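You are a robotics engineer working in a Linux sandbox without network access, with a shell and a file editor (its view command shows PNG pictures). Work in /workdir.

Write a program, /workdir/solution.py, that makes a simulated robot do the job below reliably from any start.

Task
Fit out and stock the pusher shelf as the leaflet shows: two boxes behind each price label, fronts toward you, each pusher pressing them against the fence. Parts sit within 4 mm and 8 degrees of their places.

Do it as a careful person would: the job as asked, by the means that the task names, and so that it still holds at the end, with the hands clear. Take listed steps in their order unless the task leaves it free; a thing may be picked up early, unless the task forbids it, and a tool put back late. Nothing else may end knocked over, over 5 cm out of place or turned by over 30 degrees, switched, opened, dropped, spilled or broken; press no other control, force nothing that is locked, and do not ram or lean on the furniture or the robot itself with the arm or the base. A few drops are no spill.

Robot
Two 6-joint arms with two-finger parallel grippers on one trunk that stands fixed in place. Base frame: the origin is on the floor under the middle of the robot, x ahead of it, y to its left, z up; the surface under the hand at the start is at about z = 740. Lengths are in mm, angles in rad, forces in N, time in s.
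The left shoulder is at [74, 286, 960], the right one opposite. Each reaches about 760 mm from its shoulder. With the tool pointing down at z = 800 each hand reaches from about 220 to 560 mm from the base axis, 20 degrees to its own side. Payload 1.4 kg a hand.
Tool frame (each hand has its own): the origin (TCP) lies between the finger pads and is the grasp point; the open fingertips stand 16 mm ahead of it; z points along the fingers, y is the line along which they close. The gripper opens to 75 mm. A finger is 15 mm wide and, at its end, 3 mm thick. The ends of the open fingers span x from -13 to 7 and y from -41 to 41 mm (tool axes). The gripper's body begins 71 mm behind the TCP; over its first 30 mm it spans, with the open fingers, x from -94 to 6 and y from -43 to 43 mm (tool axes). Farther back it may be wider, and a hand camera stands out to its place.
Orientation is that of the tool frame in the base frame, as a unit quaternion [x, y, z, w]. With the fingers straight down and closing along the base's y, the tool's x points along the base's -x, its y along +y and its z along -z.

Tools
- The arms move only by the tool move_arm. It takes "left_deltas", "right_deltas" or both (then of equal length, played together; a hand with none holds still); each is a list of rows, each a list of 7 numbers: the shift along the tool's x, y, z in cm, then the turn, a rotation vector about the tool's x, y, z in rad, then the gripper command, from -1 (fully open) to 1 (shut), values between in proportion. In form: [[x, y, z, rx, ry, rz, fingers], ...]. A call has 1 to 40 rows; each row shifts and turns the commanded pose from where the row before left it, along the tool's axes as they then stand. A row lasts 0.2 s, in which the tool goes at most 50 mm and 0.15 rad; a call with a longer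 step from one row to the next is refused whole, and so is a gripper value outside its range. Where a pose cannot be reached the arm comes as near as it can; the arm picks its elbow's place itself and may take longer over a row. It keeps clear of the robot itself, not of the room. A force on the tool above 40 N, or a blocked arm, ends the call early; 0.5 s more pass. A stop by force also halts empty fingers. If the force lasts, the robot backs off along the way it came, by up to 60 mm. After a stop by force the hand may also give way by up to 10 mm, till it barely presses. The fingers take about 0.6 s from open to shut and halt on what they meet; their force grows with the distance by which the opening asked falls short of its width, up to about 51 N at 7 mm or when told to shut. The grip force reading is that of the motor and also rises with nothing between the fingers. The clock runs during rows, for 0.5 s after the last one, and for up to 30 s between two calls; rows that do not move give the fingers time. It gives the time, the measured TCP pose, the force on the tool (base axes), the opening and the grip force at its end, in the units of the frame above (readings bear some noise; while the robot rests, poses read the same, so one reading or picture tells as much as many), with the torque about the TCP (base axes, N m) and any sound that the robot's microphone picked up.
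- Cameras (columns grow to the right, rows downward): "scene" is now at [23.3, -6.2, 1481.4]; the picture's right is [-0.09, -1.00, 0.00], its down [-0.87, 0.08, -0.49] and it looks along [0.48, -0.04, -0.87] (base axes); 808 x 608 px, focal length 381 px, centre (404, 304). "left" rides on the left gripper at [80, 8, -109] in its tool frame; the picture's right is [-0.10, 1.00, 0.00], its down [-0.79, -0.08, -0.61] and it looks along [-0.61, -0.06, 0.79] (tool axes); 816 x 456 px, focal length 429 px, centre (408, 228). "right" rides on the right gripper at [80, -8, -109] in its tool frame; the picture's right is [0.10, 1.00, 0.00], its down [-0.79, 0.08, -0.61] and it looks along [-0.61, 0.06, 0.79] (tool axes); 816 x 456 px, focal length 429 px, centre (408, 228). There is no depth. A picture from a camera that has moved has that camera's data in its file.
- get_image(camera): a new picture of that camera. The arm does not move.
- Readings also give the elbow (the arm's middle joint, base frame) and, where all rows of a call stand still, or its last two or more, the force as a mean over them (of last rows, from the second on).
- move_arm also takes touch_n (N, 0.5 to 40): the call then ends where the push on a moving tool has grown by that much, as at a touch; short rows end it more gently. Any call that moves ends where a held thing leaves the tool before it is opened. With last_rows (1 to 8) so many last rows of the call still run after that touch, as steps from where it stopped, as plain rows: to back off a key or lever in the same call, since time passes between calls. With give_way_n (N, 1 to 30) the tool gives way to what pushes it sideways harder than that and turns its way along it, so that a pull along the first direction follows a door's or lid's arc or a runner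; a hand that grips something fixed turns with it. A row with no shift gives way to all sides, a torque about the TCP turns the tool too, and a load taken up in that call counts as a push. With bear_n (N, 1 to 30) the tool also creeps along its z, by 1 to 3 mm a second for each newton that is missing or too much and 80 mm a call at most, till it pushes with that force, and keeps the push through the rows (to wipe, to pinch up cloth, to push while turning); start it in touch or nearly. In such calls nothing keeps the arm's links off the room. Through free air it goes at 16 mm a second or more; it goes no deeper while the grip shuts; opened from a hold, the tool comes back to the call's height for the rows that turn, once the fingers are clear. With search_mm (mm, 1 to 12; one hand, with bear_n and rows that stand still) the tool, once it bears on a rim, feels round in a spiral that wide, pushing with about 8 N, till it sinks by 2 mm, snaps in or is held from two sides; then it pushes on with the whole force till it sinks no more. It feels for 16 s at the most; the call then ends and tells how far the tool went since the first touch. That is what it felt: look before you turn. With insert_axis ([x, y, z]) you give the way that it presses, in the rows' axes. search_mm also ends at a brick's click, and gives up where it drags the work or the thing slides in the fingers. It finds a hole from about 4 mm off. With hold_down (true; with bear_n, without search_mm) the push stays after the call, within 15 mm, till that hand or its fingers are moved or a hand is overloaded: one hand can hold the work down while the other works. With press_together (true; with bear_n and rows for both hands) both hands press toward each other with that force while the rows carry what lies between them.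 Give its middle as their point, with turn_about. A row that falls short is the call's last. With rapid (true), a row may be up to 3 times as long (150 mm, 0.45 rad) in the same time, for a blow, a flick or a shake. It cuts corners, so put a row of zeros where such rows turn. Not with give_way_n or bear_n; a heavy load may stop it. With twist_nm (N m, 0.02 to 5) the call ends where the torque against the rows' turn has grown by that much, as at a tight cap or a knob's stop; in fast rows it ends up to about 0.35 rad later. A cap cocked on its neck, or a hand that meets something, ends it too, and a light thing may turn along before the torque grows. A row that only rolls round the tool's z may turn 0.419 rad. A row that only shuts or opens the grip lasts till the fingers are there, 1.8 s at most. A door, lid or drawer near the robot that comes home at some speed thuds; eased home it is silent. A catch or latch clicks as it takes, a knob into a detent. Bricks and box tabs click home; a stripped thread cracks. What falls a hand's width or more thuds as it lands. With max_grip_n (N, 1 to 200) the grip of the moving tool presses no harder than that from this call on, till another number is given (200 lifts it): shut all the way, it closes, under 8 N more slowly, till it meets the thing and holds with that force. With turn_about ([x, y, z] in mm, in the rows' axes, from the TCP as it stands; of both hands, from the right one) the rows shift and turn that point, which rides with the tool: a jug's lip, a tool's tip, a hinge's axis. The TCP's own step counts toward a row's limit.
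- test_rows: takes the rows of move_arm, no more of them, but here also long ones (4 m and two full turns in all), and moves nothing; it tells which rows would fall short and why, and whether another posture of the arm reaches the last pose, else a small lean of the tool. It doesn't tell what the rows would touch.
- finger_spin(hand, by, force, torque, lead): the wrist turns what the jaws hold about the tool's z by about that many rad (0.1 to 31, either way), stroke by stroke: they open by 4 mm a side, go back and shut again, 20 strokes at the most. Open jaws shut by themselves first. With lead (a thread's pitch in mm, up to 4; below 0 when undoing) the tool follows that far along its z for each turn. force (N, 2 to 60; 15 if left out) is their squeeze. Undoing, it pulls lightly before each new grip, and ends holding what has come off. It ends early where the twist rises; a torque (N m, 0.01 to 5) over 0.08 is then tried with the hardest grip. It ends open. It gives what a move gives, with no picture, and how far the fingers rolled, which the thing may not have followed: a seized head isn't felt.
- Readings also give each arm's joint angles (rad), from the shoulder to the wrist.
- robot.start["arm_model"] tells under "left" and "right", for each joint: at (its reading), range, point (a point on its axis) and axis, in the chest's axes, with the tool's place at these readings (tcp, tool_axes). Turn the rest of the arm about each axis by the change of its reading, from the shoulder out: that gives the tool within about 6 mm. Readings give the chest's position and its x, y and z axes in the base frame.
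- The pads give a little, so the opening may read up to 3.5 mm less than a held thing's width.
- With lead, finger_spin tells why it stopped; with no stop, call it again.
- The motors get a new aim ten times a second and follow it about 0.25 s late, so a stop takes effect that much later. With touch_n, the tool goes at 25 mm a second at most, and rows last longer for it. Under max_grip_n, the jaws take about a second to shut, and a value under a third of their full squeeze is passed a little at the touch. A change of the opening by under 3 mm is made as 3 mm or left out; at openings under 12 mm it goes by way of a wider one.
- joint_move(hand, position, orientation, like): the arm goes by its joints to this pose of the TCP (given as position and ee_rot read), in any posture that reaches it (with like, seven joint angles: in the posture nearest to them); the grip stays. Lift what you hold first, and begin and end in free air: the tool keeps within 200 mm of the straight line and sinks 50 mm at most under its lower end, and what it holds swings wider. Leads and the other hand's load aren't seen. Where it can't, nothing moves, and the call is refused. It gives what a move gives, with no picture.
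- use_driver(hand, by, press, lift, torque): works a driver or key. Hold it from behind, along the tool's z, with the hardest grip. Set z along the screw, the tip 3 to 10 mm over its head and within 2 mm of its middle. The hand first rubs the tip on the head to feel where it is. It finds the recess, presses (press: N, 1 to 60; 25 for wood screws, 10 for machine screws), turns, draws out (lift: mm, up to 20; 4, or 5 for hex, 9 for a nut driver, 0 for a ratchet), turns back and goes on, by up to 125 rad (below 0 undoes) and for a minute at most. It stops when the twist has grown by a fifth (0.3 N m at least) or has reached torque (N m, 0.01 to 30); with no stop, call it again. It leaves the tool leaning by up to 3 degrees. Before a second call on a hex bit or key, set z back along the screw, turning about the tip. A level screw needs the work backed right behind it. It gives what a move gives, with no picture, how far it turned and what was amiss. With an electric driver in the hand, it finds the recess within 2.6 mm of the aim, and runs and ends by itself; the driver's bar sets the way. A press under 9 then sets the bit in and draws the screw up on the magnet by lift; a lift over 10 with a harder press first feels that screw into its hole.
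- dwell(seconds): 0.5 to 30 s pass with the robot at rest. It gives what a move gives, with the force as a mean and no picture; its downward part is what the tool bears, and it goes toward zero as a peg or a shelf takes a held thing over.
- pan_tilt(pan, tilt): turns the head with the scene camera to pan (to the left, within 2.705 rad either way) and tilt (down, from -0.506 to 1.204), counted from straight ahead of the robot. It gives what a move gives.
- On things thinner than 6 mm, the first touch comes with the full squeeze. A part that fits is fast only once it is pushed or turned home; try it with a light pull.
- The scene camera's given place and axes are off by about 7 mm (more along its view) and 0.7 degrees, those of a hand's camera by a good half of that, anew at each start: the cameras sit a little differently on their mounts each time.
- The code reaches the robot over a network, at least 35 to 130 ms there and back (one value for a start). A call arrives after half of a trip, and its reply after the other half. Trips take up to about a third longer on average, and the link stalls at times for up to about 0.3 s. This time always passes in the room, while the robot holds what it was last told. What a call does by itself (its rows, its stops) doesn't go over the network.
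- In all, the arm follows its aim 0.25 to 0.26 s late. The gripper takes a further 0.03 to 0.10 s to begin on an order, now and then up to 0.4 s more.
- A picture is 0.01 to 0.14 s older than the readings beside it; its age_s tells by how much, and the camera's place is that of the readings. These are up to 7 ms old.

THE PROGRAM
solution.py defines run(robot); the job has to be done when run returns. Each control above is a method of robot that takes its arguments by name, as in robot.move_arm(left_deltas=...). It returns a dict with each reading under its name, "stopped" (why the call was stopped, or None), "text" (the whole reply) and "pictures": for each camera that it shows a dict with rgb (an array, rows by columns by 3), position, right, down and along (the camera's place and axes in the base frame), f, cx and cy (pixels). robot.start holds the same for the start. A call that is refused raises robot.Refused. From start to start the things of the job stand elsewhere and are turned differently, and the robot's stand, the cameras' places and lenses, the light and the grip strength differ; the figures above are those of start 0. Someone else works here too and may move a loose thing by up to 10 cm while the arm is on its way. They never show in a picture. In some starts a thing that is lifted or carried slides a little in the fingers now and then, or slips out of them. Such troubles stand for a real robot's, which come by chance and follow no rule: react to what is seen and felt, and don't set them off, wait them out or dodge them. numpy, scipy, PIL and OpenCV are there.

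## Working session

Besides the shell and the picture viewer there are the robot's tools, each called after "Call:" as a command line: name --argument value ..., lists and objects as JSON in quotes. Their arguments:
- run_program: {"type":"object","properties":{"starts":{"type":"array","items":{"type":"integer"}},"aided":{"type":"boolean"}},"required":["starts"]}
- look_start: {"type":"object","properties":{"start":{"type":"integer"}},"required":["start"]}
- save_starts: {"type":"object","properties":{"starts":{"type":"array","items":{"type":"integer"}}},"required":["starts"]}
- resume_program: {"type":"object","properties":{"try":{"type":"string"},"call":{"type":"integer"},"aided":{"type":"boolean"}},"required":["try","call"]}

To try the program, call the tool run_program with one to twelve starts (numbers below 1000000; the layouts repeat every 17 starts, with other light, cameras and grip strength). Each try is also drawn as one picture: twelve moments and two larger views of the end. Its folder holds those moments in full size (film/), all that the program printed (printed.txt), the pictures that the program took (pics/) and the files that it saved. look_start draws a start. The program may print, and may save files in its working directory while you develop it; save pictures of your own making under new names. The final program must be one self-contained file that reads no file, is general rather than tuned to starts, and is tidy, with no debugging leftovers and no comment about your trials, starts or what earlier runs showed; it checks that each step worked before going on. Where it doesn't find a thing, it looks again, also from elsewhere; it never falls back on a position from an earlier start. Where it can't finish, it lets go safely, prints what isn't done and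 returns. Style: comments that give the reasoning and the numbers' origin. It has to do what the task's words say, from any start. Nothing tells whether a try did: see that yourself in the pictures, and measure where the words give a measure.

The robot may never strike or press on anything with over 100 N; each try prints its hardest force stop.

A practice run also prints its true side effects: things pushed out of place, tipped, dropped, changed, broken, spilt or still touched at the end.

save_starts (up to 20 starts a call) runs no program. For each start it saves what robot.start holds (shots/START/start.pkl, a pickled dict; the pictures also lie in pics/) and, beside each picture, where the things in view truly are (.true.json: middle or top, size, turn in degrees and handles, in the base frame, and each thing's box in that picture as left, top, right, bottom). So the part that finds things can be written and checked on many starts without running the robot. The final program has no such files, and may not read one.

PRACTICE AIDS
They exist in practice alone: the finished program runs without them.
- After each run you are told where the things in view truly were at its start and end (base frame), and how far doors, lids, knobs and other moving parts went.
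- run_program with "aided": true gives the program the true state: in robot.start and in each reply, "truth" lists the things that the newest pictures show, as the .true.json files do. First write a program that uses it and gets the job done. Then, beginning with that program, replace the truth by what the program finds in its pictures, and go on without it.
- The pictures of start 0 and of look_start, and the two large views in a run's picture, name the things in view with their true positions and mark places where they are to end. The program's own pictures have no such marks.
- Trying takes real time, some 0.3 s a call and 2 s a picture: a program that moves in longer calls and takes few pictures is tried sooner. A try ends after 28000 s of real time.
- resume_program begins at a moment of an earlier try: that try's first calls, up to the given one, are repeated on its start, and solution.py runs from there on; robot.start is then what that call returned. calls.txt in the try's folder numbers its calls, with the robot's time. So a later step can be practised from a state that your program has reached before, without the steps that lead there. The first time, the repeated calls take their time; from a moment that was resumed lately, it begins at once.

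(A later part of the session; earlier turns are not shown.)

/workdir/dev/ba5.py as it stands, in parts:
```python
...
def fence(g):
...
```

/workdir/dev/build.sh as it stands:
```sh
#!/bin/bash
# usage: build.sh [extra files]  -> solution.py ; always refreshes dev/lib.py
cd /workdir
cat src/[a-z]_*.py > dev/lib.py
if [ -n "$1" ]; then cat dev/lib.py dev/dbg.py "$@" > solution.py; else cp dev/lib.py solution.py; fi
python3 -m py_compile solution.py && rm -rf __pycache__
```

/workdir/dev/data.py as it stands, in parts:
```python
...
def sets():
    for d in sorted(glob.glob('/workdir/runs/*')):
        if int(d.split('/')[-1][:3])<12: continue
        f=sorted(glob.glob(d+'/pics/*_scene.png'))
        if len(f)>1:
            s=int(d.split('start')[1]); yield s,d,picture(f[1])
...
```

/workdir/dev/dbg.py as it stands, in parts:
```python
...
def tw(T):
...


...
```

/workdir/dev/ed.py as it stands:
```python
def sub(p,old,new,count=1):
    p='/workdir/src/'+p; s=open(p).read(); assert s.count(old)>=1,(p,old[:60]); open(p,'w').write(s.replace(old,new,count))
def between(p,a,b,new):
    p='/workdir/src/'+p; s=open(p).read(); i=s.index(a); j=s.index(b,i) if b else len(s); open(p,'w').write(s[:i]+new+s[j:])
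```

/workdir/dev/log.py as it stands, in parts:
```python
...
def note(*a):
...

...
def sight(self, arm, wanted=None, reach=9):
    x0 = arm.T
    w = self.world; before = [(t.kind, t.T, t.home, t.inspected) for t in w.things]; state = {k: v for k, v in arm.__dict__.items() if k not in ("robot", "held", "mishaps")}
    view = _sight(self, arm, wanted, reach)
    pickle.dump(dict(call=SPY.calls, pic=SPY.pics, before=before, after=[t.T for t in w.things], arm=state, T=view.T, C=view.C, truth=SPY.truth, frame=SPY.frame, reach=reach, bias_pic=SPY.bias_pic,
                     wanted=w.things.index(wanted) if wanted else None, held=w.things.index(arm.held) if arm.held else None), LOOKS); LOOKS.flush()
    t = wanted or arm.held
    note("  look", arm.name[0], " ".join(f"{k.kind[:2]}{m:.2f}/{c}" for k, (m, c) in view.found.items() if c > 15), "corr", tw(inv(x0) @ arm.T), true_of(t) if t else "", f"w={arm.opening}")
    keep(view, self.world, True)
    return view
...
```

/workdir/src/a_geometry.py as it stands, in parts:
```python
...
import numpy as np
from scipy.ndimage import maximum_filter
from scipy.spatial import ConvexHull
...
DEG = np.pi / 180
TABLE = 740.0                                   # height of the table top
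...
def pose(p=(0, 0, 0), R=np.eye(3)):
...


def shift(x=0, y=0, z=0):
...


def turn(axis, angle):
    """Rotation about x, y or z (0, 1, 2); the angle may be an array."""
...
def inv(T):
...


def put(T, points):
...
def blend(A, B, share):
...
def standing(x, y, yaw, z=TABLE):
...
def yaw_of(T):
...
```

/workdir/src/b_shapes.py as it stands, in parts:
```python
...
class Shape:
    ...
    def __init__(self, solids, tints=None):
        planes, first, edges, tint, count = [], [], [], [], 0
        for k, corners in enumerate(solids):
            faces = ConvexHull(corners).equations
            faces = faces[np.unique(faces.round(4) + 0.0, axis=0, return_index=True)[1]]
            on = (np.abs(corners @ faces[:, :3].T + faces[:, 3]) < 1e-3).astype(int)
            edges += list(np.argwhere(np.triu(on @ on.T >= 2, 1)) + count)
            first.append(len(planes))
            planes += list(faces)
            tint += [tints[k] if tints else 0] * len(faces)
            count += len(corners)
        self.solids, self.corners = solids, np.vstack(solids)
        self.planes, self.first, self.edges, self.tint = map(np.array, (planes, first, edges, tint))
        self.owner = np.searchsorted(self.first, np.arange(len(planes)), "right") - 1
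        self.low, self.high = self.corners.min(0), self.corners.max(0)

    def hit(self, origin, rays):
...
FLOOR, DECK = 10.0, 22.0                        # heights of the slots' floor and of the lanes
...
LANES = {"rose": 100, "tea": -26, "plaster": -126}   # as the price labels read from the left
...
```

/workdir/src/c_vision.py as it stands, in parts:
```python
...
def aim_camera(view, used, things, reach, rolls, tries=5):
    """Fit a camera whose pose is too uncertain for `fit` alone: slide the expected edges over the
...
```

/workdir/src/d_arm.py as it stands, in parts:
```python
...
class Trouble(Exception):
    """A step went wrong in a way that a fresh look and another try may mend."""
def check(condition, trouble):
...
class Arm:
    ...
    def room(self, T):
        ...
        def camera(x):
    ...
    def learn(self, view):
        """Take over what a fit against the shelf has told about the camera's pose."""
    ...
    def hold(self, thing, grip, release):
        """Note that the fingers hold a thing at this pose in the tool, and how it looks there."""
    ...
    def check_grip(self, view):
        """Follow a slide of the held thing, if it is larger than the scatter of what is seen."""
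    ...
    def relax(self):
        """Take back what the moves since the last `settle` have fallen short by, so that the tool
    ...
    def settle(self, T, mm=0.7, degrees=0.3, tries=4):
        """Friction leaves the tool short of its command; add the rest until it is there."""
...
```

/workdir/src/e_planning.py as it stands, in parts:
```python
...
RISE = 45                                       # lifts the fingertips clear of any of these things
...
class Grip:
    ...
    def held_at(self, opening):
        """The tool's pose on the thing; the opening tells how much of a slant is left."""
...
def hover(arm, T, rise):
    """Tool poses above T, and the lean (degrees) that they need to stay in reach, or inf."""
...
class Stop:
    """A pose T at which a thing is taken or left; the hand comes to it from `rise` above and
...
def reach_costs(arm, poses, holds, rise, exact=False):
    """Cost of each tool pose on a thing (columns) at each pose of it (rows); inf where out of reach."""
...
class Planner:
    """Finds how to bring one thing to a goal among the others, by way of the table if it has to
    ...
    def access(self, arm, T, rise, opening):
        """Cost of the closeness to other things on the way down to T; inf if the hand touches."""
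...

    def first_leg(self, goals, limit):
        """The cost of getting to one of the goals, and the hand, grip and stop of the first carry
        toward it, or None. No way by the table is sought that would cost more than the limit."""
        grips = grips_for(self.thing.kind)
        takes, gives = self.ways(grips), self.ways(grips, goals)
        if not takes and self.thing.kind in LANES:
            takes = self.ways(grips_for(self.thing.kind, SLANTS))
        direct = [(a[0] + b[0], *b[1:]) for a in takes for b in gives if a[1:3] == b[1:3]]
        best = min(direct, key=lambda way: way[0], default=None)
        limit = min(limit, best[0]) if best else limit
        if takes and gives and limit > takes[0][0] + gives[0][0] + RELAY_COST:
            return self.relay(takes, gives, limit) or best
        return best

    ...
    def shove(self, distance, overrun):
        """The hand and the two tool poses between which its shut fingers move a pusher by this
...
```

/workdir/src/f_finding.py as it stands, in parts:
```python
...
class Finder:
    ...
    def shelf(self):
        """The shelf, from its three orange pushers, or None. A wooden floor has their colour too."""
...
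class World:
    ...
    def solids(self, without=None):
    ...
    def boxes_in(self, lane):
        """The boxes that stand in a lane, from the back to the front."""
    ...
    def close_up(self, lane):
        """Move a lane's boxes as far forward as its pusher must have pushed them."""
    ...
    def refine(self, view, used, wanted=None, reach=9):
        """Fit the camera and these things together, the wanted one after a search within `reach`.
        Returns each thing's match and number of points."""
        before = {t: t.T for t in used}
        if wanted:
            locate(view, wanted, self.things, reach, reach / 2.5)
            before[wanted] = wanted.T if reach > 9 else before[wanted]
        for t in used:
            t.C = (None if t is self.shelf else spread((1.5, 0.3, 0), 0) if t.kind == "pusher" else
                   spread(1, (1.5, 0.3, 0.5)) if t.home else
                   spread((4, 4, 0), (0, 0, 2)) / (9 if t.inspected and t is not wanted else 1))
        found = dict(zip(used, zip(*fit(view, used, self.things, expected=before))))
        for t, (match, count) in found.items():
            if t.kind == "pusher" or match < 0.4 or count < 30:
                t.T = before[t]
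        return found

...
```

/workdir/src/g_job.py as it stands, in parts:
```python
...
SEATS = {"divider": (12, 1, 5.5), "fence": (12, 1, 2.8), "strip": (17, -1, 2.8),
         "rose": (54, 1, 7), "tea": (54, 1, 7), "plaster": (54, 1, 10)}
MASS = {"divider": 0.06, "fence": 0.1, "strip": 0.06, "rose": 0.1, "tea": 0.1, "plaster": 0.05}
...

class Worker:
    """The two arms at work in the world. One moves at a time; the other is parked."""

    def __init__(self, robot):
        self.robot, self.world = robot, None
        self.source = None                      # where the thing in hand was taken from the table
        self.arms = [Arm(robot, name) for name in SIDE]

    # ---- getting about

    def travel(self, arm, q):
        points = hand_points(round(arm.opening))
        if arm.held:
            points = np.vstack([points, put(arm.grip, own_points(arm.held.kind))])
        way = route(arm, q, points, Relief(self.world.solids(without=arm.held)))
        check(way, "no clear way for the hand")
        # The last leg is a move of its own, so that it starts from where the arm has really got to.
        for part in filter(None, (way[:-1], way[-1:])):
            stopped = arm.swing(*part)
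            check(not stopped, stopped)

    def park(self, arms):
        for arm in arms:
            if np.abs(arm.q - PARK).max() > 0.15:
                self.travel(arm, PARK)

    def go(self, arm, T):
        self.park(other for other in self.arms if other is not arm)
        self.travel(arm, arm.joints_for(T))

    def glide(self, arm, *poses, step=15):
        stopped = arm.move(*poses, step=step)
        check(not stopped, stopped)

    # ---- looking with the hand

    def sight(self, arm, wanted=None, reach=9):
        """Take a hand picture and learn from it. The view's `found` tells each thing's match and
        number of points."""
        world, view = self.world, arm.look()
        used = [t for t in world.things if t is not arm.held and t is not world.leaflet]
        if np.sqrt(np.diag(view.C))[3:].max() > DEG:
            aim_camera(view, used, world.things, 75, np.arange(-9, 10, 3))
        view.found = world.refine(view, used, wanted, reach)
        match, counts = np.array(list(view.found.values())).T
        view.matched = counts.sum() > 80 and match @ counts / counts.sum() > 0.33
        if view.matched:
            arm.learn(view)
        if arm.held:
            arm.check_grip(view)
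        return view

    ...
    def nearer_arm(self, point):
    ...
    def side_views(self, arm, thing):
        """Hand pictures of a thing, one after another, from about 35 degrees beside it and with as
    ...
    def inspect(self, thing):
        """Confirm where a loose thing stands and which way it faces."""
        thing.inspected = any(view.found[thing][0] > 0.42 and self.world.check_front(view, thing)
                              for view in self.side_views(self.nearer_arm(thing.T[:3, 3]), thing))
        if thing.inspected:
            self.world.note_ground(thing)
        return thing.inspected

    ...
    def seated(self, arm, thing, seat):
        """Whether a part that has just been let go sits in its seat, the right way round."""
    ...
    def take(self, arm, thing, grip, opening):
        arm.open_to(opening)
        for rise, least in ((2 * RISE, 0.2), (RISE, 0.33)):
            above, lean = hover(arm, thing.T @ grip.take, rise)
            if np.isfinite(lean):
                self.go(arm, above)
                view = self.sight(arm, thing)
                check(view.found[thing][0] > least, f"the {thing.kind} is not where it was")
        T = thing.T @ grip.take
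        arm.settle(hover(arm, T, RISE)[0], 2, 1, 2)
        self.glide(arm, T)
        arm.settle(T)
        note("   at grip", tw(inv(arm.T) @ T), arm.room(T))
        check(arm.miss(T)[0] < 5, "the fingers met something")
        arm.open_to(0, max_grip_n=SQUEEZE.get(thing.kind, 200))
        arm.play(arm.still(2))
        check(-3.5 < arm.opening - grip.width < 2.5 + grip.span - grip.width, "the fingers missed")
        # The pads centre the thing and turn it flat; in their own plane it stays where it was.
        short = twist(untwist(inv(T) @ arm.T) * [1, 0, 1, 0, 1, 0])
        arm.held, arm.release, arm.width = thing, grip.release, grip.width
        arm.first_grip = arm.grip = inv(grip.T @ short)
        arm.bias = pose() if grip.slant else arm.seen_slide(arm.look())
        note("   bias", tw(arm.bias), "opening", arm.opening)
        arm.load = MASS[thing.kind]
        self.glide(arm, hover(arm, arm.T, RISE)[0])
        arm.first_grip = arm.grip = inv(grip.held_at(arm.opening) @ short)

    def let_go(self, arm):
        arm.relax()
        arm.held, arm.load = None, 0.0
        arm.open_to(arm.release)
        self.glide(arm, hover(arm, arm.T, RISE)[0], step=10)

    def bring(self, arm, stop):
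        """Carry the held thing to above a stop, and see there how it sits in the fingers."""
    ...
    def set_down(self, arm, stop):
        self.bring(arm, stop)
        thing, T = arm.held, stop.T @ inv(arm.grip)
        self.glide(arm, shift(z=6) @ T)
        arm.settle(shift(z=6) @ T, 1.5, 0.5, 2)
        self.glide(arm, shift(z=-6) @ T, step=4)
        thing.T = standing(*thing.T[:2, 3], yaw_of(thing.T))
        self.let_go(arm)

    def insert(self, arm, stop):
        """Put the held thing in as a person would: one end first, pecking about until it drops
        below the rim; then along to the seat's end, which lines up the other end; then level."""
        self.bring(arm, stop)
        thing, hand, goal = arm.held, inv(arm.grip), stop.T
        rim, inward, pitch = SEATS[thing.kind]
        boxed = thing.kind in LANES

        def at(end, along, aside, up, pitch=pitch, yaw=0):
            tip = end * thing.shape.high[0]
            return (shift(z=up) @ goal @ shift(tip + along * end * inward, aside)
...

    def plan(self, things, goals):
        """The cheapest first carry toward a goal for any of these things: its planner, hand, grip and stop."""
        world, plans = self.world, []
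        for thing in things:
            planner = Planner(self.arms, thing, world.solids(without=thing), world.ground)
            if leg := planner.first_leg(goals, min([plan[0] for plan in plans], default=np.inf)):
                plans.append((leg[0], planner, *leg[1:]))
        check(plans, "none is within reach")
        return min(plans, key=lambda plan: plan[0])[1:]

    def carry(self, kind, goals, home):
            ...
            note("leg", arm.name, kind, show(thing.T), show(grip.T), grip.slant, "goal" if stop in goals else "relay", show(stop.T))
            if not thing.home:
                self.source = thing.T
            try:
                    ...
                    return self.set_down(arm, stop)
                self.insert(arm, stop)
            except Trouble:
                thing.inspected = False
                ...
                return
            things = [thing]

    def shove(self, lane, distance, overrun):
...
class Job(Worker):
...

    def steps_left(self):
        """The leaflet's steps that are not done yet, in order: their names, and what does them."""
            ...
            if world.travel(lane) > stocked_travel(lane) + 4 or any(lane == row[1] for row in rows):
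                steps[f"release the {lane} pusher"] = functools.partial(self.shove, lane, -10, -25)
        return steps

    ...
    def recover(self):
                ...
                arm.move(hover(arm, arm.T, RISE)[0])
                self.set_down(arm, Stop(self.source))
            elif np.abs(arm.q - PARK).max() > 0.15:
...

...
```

```bash
cd /workdir; python3 - <<'E'
exec(open('dev/ed.py').read())
sub('b_shapes.py',"map(np.array, (planes, first, edges, tint))\n","""map(np.array, (planes, first, edges, tint))
        spans = np.abs(np.diff(self.corners[self.edges], axis=1)[:, 0])
        self.lengthwise = spans[:, 0] > 0.9 * np.linalg.norm(spans, axis=1)
""")
J='g_job.py'
sub(J,'''"rose": (54, 1, 7), "tea": (54, 1, 7), "plaster": (54, 1, 10)}''','''"rose": (54, 1, 8), "tea": (54, 1, 8), "plaster": (54, 1, 13)}''')
sub(J,'''class Worker:
''','''class Entry:
    """The way of a held thing into its seat, one end first. Places are given by the foot of that
    leading end: along toward the end of its seat, aside and up, all from where it will rest."""

    def __init__(self, arm, seat):
        self.arm, self.seat = arm, seat
        self.rim, self.inward, self.pitch = SEATS[arm.held.kind]
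        rooms = {}
        for self.end in (-1, 1):
            # The end on the camera's side is nearest to the wrist's axes and wanders least.
            rooms[self.end] = min(arm.room(self.at(-5, 0, self.rim + 4)), 0.12) + 0.01 * self.end * arm.grip[0, 0]
        self.end = max(rooms, key=rooms.get)

    def at(self, along, aside, up, level=False, yaw=0):
        """The tool's pose."""
        tip = self.end * self.arm.held.shape.high[0]
        return (shift(z=up) @ self.seat @ shift(tip + along * self.end * self.inward, aside) @ turn(2, yaw * DEG)
                @ turn(1, 0 if level else self.end * self.pitch * DEG) @ shift(-tip) @ inv(self.arm.grip))

    def ends(self):
        """The places of the leading and of the trailing end."""
        thing = self.arm.held
        tips = np.outer([self.end, -self.end], [thing.shape.high[0], 0, 0])
        off = put(thing.T, tips) - put(self.seat, tips)
        return np.c_[(off @ self.seat[:3, :2]) * [self.end * self.inward, 1], off[:, 2]]

    def entered(self):
        """Whether each end is below the rim; the soft arm's readings sink up to 5 mm into it."""
        return self.ends()[:, 2] < self.rim - 5.5


class Worker:
''')
sub(J,'''    # ---- looking with the hand
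''','''    def creep(self, arm, T, stages=3):
        """A short move in stages, each of which takes back what friction has bent the last one by."""
        start = arm.T
        for k in range(stages):
            self.glide(arm, blend(start, T, (k + 1) / stages), step=5)

    # ---- looking with the hand
''')
between(J,"        if np.sqrt(np.diag(view.C))[3:].max() > DEG:","        if arm.held:\n            arm.check_grip",'''        if arm.held:
            arm.check_grip(view)
        # A camera that is farther off than a fit reaches has to be found first.
        for wide in (False, True) if arm.calibrated else (True,):
            view.T, view.C = view.expected
            if wide:
                aim_camera(view, used, world.things, *((24, [0]) if arm.calibrated else (75, np.arange(-9, 10, 3))))
            view.found = world.refine(view, used, wanted, reach)
            match, counts = np.array(list(view.found.values())).T
            view.matched = counts.sum() > 80 and match @ counts / counts.sum() > 0.36
            if view.matched or counts.sum() < 400:
                break
        if view.matched:
            arm.learn(view)
''')
sub(J,'''        if arm.held:
            arm.check_grip(view)
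        return view
''','''        if arm.held:
            arm.held.T = arm.T @ arm.grip
        return view
''')
sub(J,"view.found[thing][0] > 0.42 and","view.found[thing][0] > 0.36 and")
sub(J,"((2 * RISE, 0.2), (RISE, 0.33))","((2 * RISE, 0.2), (RISE, 0.32))")
between(J,"        arm.held, arm.release, arm.width = thing","    def let_go(self, arm):",'''        arm.hold(thing, inv(grip.T @ short), grip.release)
        arm.load = MASS[thing.kind]
        self.glide(arm, hover(arm, arm.T, RISE)[0])
        if grip.slant:
            arm.hold(thing, inv(grip.held_at(arm.opening) @ short), grip.release)

''')
between(J,"        self.glide(arm, shift(z=-6) @ T, step=4)","    def plan(self, things, goals):",'''        self.glide(arm, shift(z=-9) @ T, step=4)
        rest = standing(*thing.T[:2, 3], yaw_of(thing.T))
        self.let_go(arm, rest)

    def put_back(self, arm):
        """Set the held thing down on the table, if possible where it came from."""
        planner = Planner([arm], arm.held, self.world.solids(without=arm.held), self.world.ground)
        stop = planner.resting_place(arm, inv(arm.grip), self.source)
        check(stop, "no place to set it down")
        self.set_down(arm, stop)

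    def seat_part(self, arm, stop):
        """Put a thin part in as a person would: one end first, pecking about until it drops below
        the rim; then along to the seat's end, which lines up the other end; then level."""
        entry, kind = Entry(arm, stop.T), arm.held.kind
        at, rim = entry.at, entry.rim
        asides = np.arange(-5, 5.1, 0.25)
        odds = np.exp(-0.5 * (asides / 1.8) ** 2)   # of the seat's lying there; it has 1.2 mm of play a side
        strays = [0]                            # by how much the joints' friction bends the way down
        for along in [-5] * 4 + [-8] * 6:
            aside = asides[gaussian_filter1d(odds, 3).argmax()] - np.mean(strays)
            self.glide(arm, at(along, aside, rim + 4), step=12)
            arm.settle(at(along, aside, rim + 4), 0.6, 0.2, 2)
            self.glide(arm, at(along, aside, rim - 15), step=5)
            note("peck", along, aside, entry.ends().ravel())
            if entry.entered()[0]:
                break
            odds[np.abs(asides - entry.ends()[0, 1]) < 1.1] *= 0.2
            strays.append(entry.ends()[0, 1] - aside)
            arm.relax()
        check(entry.entered()[0], f"the {kind} did not find its way in")
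        # The end stays pressed down meanwhile, or it climbs the wall that it is pushed against.
        aside = entry.ends()[0, 1]
        for along in (10, 16):
            self.glide(arm, at(along, aside, rim - 12), step=4)
            note("slid", entry.ends().ravel())
            if entry.ends()[0, 0] < along - 5:
                break
        else:
            raise Trouble(f"the {kind} did not meet the end of its seat")
        along = entry.ends()[0, 0] + 2
        self.glide(arm, at(along, aside, -2, True), step=2)
        note("down", entry.ends().ravel())
        # If the other end has caught on the rim, work it in: along, to and fro sideways, and down.
        for _ in range(2):
            if entry.ends()[:, 2].max() > 3.5:
                self.glide(arm, *(at(along, aside, -3, True, yaw) for yaw in (1.5, -1.5, 0)), step=2)
                note("pushed", entry.ends().ravel())
        # With one end down it can't fall over, and a look tells more about the other than the readings do.
        check(entry.entered()[0] and entry.ends()[1, 2] < rim, f"the {kind} did not go down")

    def lower_box(self, arm, stop):
        """Lower a box between two dividers, which leave it 5 mm: one end first, then over to that
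        side, level, and back to the middle. A box that catches turns in the fingers, which the
        readings don't show, so the camera watches."""
        entry, kind, off = Entry(arm, stop.T), arm.held.kind, 0
        at, rim = entry.at, entry.rim
        for _ in range(4):
            self.glide(arm, at(off - 8, 0, rim + 12), step=12)
            self.creep(arm, at(off - 8, 0, rim - 12))
            self.sight(arm)
            note("peck", off - 8, 0, entry.ends().ravel())
            if entry.entered()[0]:
                self.creep(arm, at(off + 3, 0, rim - 11), 2)
                self.creep(arm, at(off + 3, 0, rim - 15, True), 2)
                self.sight(arm)
                note("levelled", entry.ends().ravel())
                if entry.entered().all():
                    break
            off += 5 if entry.entered()[0] else -5
            arm.relax()
            self.glide(arm, shift(z=20) @ arm.T)
        else:
            raise Trouble(f"the {kind} box did not find its way in")
        self.creep(arm, at(off, 0, 10, True), 2)
        if arm.room(shift(z=10) @ stop.end @ inv(arm.grip)) > 0.05:
            entry.seat = stop.end
            self.glide(arm, at(off, 0, 9, True), step=6)
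        arm.settle(at(off, 0, 7, True), 1, 0.5, 2)
        self.glide(arm, at(off, 0, -5, True), step=4)
        self.sight(arm)
        note("down", entry.ends().ravel())
        check(entry.ends()[:, 2].max() < 8, f"the {kind} box did not go all the way down")

''')
sub(J,'''    def let_go(self, arm):
        arm.relax()
        arm.held, arm.load = None, 0.0
''','''    def let_go(self, arm, rest):
        """Leave the held thing, which will come to rest at this pose."""
        arm.relax()
        arm.held.T, arm.held, arm.load = rest, None, 0.0
''')
sub(J,'''        rest = standing(*thing.T[:2, 3], yaw_of(thing.T))
        self.let_go(arm, rest)
''','''        self.let_go(arm, standing(*thing.T[:2, 3], yaw_of(thing.T)))
''')
between(J,"                self.insert(arm, stop)\n","            things = [thing]\n",'''                self.bring(arm, stop)
                (self.lower_box if kind in LANES else self.seat_part)(arm, stop)
            except Trouble:
                thing.inspected = False
                arm.mishaps[grip] += 1
                raise
            thing.home = home
            if kind in LANES:
                # One that leans toward the robot falls back on its foot.
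                middle = put(thing.T, thing.shape.low * [0, 1, 0]) + thing.shape.high[1] * self.world.shelf.T[:3, 0]
                self.let_go(arm, standing(*middle[:2], yaw_of(stop.T), TABLE + DECK))
                view = self.sight(arm, thing)
                note("placed", view.found[thing], tw(inv(stop.end) @ thing.T))
                return
            self.let_go(arm, stop.T)
            if self.seated(arm, thing, stop.T):
                return
''')
sub(J,"                self.set_down(arm, Stop(self.source))","                self.put_back(arm)")
sub(J,"functools.partial(self.shove, lane, -10, -25)","functools.partial(self.release, lane)")
sub(J,'''    def steps_left(self):''','''    def release(self, lane):
        """Pull a pusher off its lock, and see that it has pressed the boxes against the fence.
        They hide it from the head's camera."""
        world, boxes = self.world, self.world.boxes_in(lane)
        before = [(t, t.T) for t in (world.pushers[lane], *boxes)]
        self.shove(lane, -18, -20)
        world.close_up(lane)
        for view in self.side_views(self.nearer_arm(boxes[0].T[:3, 3]), boxes[0]):
            note("released", [view.found[t] for t, _ in before])
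            if all(view.found[box][0] > 0.4 for box in boxes):
                return
        for thing, T in before:
            thing.T = T
        raise Trouble("the boxes have not moved up to the fence")

    def steps_left(self):''')
sub('a_geometry.py',"from scipy.ndimage import maximum_filter","from scipy.ndimage import gaussian_filter1d, maximum_filter")
sub('e_planning.py','''    def first_leg(self, goals, limit):''','''    def resting_place(self, arm, hold, wish):
        """A stop on the table near the wished pose for the thing as it is held, or None."""
        spots = np.vstack([wish[None], self.spots()])
        costs = reach_costs(arm, spots, [hold], RISE)[:, 0] + np.abs(spots - wish)[:, :2].dot([1, 1, 0, 0.02]).sum(1)
        for k in np.argsort(costs)[:min(np.isfinite(costs).sum(), 500)]:
            if self.access(arm, spots[k] @ hold, RISE, arm.release) < np.inf:
                return Stop(spots[k])
        return None

    def first_leg(self, goals, limit):''')
sub('f_finding.py',"match < 0.4 or count < 30","match < 0.34 or count < 30")
E
sed -i 's/not in ("robot", "held", "mishaps")/not in ("robot", "held", "mishaps", "likeness")/g' dev/log.py
dev/build.sh dev/log.py; sed -n '/def sight/,/return view/p' src/g_job.py; cat dev/findtest.py
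```

```text
    def sight(self, arm, wanted=None, reach=9):
        """Take a hand picture and learn from it. The view's `found` tells each thing's match and
        number of points."""
        world, view = self.world, arm.look()
        used = [t for t in world.things if t is not arm.held and t is not world.leaflet]
        if arm.held:
            arm.check_grip(view)
        # A camera that is farther off than a fit reaches has to be found first.
        for wide in (False, True) if arm.calibrated else (True,):
            view.T, view.C = view.expected
            if wide:
                aim_camera(view, used, world.things, *((24, [0]) if arm.calibrated else (75, np.arange(-9, 10, 3))))
            view.found = world.refine(view, used, wanted, reach)
            match, counts = np.array(list(view.found.values())).T
            view.matched = counts.sum() > 80 and match @ counts / counts.sum() > 0.36
            if view.matched or counts.sum() < 400:
                break
        if view.matched:
            arm.learn(view)
        if arm.held:
            arm.held.T = arm.T @ arm.grip
        return view
exec(open('/workdir/dev/data.py').read())
R=[]
def note(*a): R.append(a[2])
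sel=list(sets())[1:]
if len(sys.argv)>1: sel=sel[int(sys.argv[1])::2]
for s,d,pic in sel:
    t0=time.time(); R.clear()
    r=FakeRobot(s%17); arms=[Arm(r,n) for n in SIDE]
    for a in arms: a.q=PARK
    v=View(pic); v.hidden=v.cover(STAND[:1]+[s for a in arms for s in a.solids()],3); f=Finder(v)
    shelf,ps,parts=truth_world(s)
    try: w=World(f); w.survey(f)
    except Trouble as e: print(s,e); continue
    F=shelf.T@inv(w.shelf.T); out=[]; worst=0
    for t in w.parts:
        u=min([u for u in parts if u.kind==t.kind],key=lambda u:np.linalg.norm(u.T[:3,3]-t.T[:3,3])); e=show(inv(u.T)@F@t.T)
        worst=max(worst,abs(e[:2]).max())
        if abs(e[:2]).max()>3 or abs((e[5]+90)%180-90)>2.5: out.append(f'{t.kind[:2]} {e[[0,1,5]]}')
        if t.kind in PRINTED and (not t.inspected or abs(e[5])>90): out.append(f'{t.kind[:2]} '+('WRONG' if t.front_known else 'unknown'))
    extra=[round(f.search(k,w.things,lambda p:w.within(p,-260,320,640))[0],2) for k in ('divider','tea','fence')]
    print(s,round(time.time()-t0,1),'shelf',show(inv(shelf.T)@w.shelf.T)[[0,1,5]],[w.travel(k).round() for k in LANES],'min',round(min(R),2),'extra',np.array(extra),'worst',worst,w.missing(),out,flush=True)
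```

```bash
cd /workdir; python3 - <<'E'
exec(open('dev/ed.py').read())
sub('g_job.py','''        world, boxes = self.world, self.world.boxes_in(lane)
        before = [(t, t.T) for t in (world.pushers[lane], *boxes)]
''','''        world, (back, front) = self.world, self.world.boxes_in(lane)
        before = [(t, t.T) for t in (world.pushers[lane], back, front)]
''')
sub('g_job.py','''        for view in self.side_views(self.nearer_arm(boxes[0].T[:3, 3]), boxes[0]):
            note("released", [view.found[t] for t, _ in before])
            if all(view.found[box][0] > 0.4 for box in boxes):
                return
''','''        for view in self.side_views(self.nearer_arm(back.T[:3, 3]), back):
            note("released", np.array([view.found[t] for t, _ in before]).ravel())
            if view.found[back][0] > 0.42 and view.found[back][1] > 50:
                return
''')
E
dev/build.sh dev/log.py; python3 - <<'E'
s=open('/workdir/dev/findtest.py').read()
s='\n'.join(l for l in s.split('\n') if 'front_known' not in l)
s=s.replace("sel=list(sets())[1:]","sel=list(sets())[-30:]").replace("f=sorted(glob","f=sorted(glob").replace("abs(e[:2]).max()>3 or","abs(e[:2]).max()>8 or").replace("[w.travel(k).round() for k in LANES],","")
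open('/workdir/dev/findtest.py','w').write(s)
E
sed -i "s|f=sorted(glob.glob(d+'/pics/\*_scene.png'))|f=sorted(glob.glob(d+'/pics/*_scene.png'),key=lambda p:int(p.split('/')[-1].split('_')[0]))|" dev/data.py
export OMP_NUM_THREADS=1; (python3 dev/findtest.py 0 > /tmp/o0 2>&1 & python3 dev/findtest.py 1 > /tmp/o1 2>&1; wait); cat /tmp/o0 /tmp/o1 | sed 's/shelf.*min/min/' | cut -c1-170
```

```text
19 20.3 min 0.53 extra [0.22 0.11 0.06] worst 1.7 [] []
25 21.3 min 0.54 extra [0.35 0.14 0.05] worst 1.4 [] []
19 16.7 min 0.54 extra [0.21 0.13 0.09] worst 1.7 [] []
17 18.6 min 0.48 extra [0.31 0.33 0.04] worst 1.9 [] []
19 16.0 min 0.53 extra [0.21 0.11 0.04] worst 1.6 [] []
25 16.8 min 0.54 extra [0.38 0.13 0.05] worst 1.4 [] []
34 13.3 min 0.47 extra [0.31 0.37 0.13] worst 1.8 [] []
36 14.9 min 0.52 extra [0.2  0.16 0.07] worst 1.6 [] []
38 18.1 min 0.48 extra [0.43 0.31 0.02] worst 9.3 [] ['di [ 6.1 -9.3 -0.4]']
40 14.6 min 0.54 extra [0.26 0.3  0.11] worst 1.8 [] []
42 13.2 min 0.54 extra [0.35 0.3  0.33] worst 8.6 [] ['di [ 8.6 -1.9 -0.3]']
44 18.6 min 0.54 extra [0.3  0.17 0.04] worst 1.9 [] []
46 19.2 min 0.48 extra [0.35 0.14 0.07] worst 11.6 [] ['ro [-8.2  2.4 -0.3]', 'te [   8.2  -10.4 -179.4]', 'pl [  5.4  11.6 179.5]', 'pl [-10.   -7.2   0.7]', 'di [  3.2 
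50 12.7 min 0.48 extra [0.23 0.16 0.  ] worst 2.0 [] []
56 15.3 min 0.5 extra [0.24 0.2  0.02] worst 1.8 [] []
21 20.1 min 0.51 extra [0.35 0.33 0.  ] worst 2.6 [] []
30 15.1 min 0.52 extra [0.24 0.11 0.07] worst 1.8 [] []
21 18.9 min 0.51 extra [0.39 0.25 0.05] worst 8.8 [] ['di [ 8.8 -0.5 -0.2]']
18 20.6 min 0.49 extra [0.27 0.29 0.06] worst 1.7 [] []
21 18.5 min 0.49 extra [0.47 0.25 0.02] worst 2.8 [] []
30 12.7 min 0.51 extra [0.23 0.11 0.08] worst 1.7 [] []
35 12.5 min 0.45 extra [0.25 0.29 0.1 ] worst 2.8 [] ['pl [-1.2 -1.2 -2.7]']
37 18.5 min 0.51 extra [0.27 0.25 0.08] worst 1.6 [] []
39 13.2 min 0.45 extra [0.24 0.24 0.11] worst 4.5 [] ['pl [ 4.5 -1.4 -3.5]']
41 19.3 min 0.51 extra [0.25 0.15 0.02] worst 9.1 [] ['di [ 9.1 -2.1  0.2]', 'di [  6.7  -9.  180. ]']
43 10.2 min 0.48 extra [0.31 0.14 0.07] worst 8.7 [] ['pl [ 5.  -8.7 -0.9]']
45 17.3 min 0.48 extra [0.25 0.16 0.08] worst 1.6 [] []
48 13.6 min 0.52 extra [0.31 0.35 0.12] worst 1.7 [] []
52 12.0 min 0.45 extra [0.3  0.26 0.04] worst 6.2 [] []
58 12.3 min 0.51 extra [0.29 0.24 0.  ] worst 2.6 [] []
```

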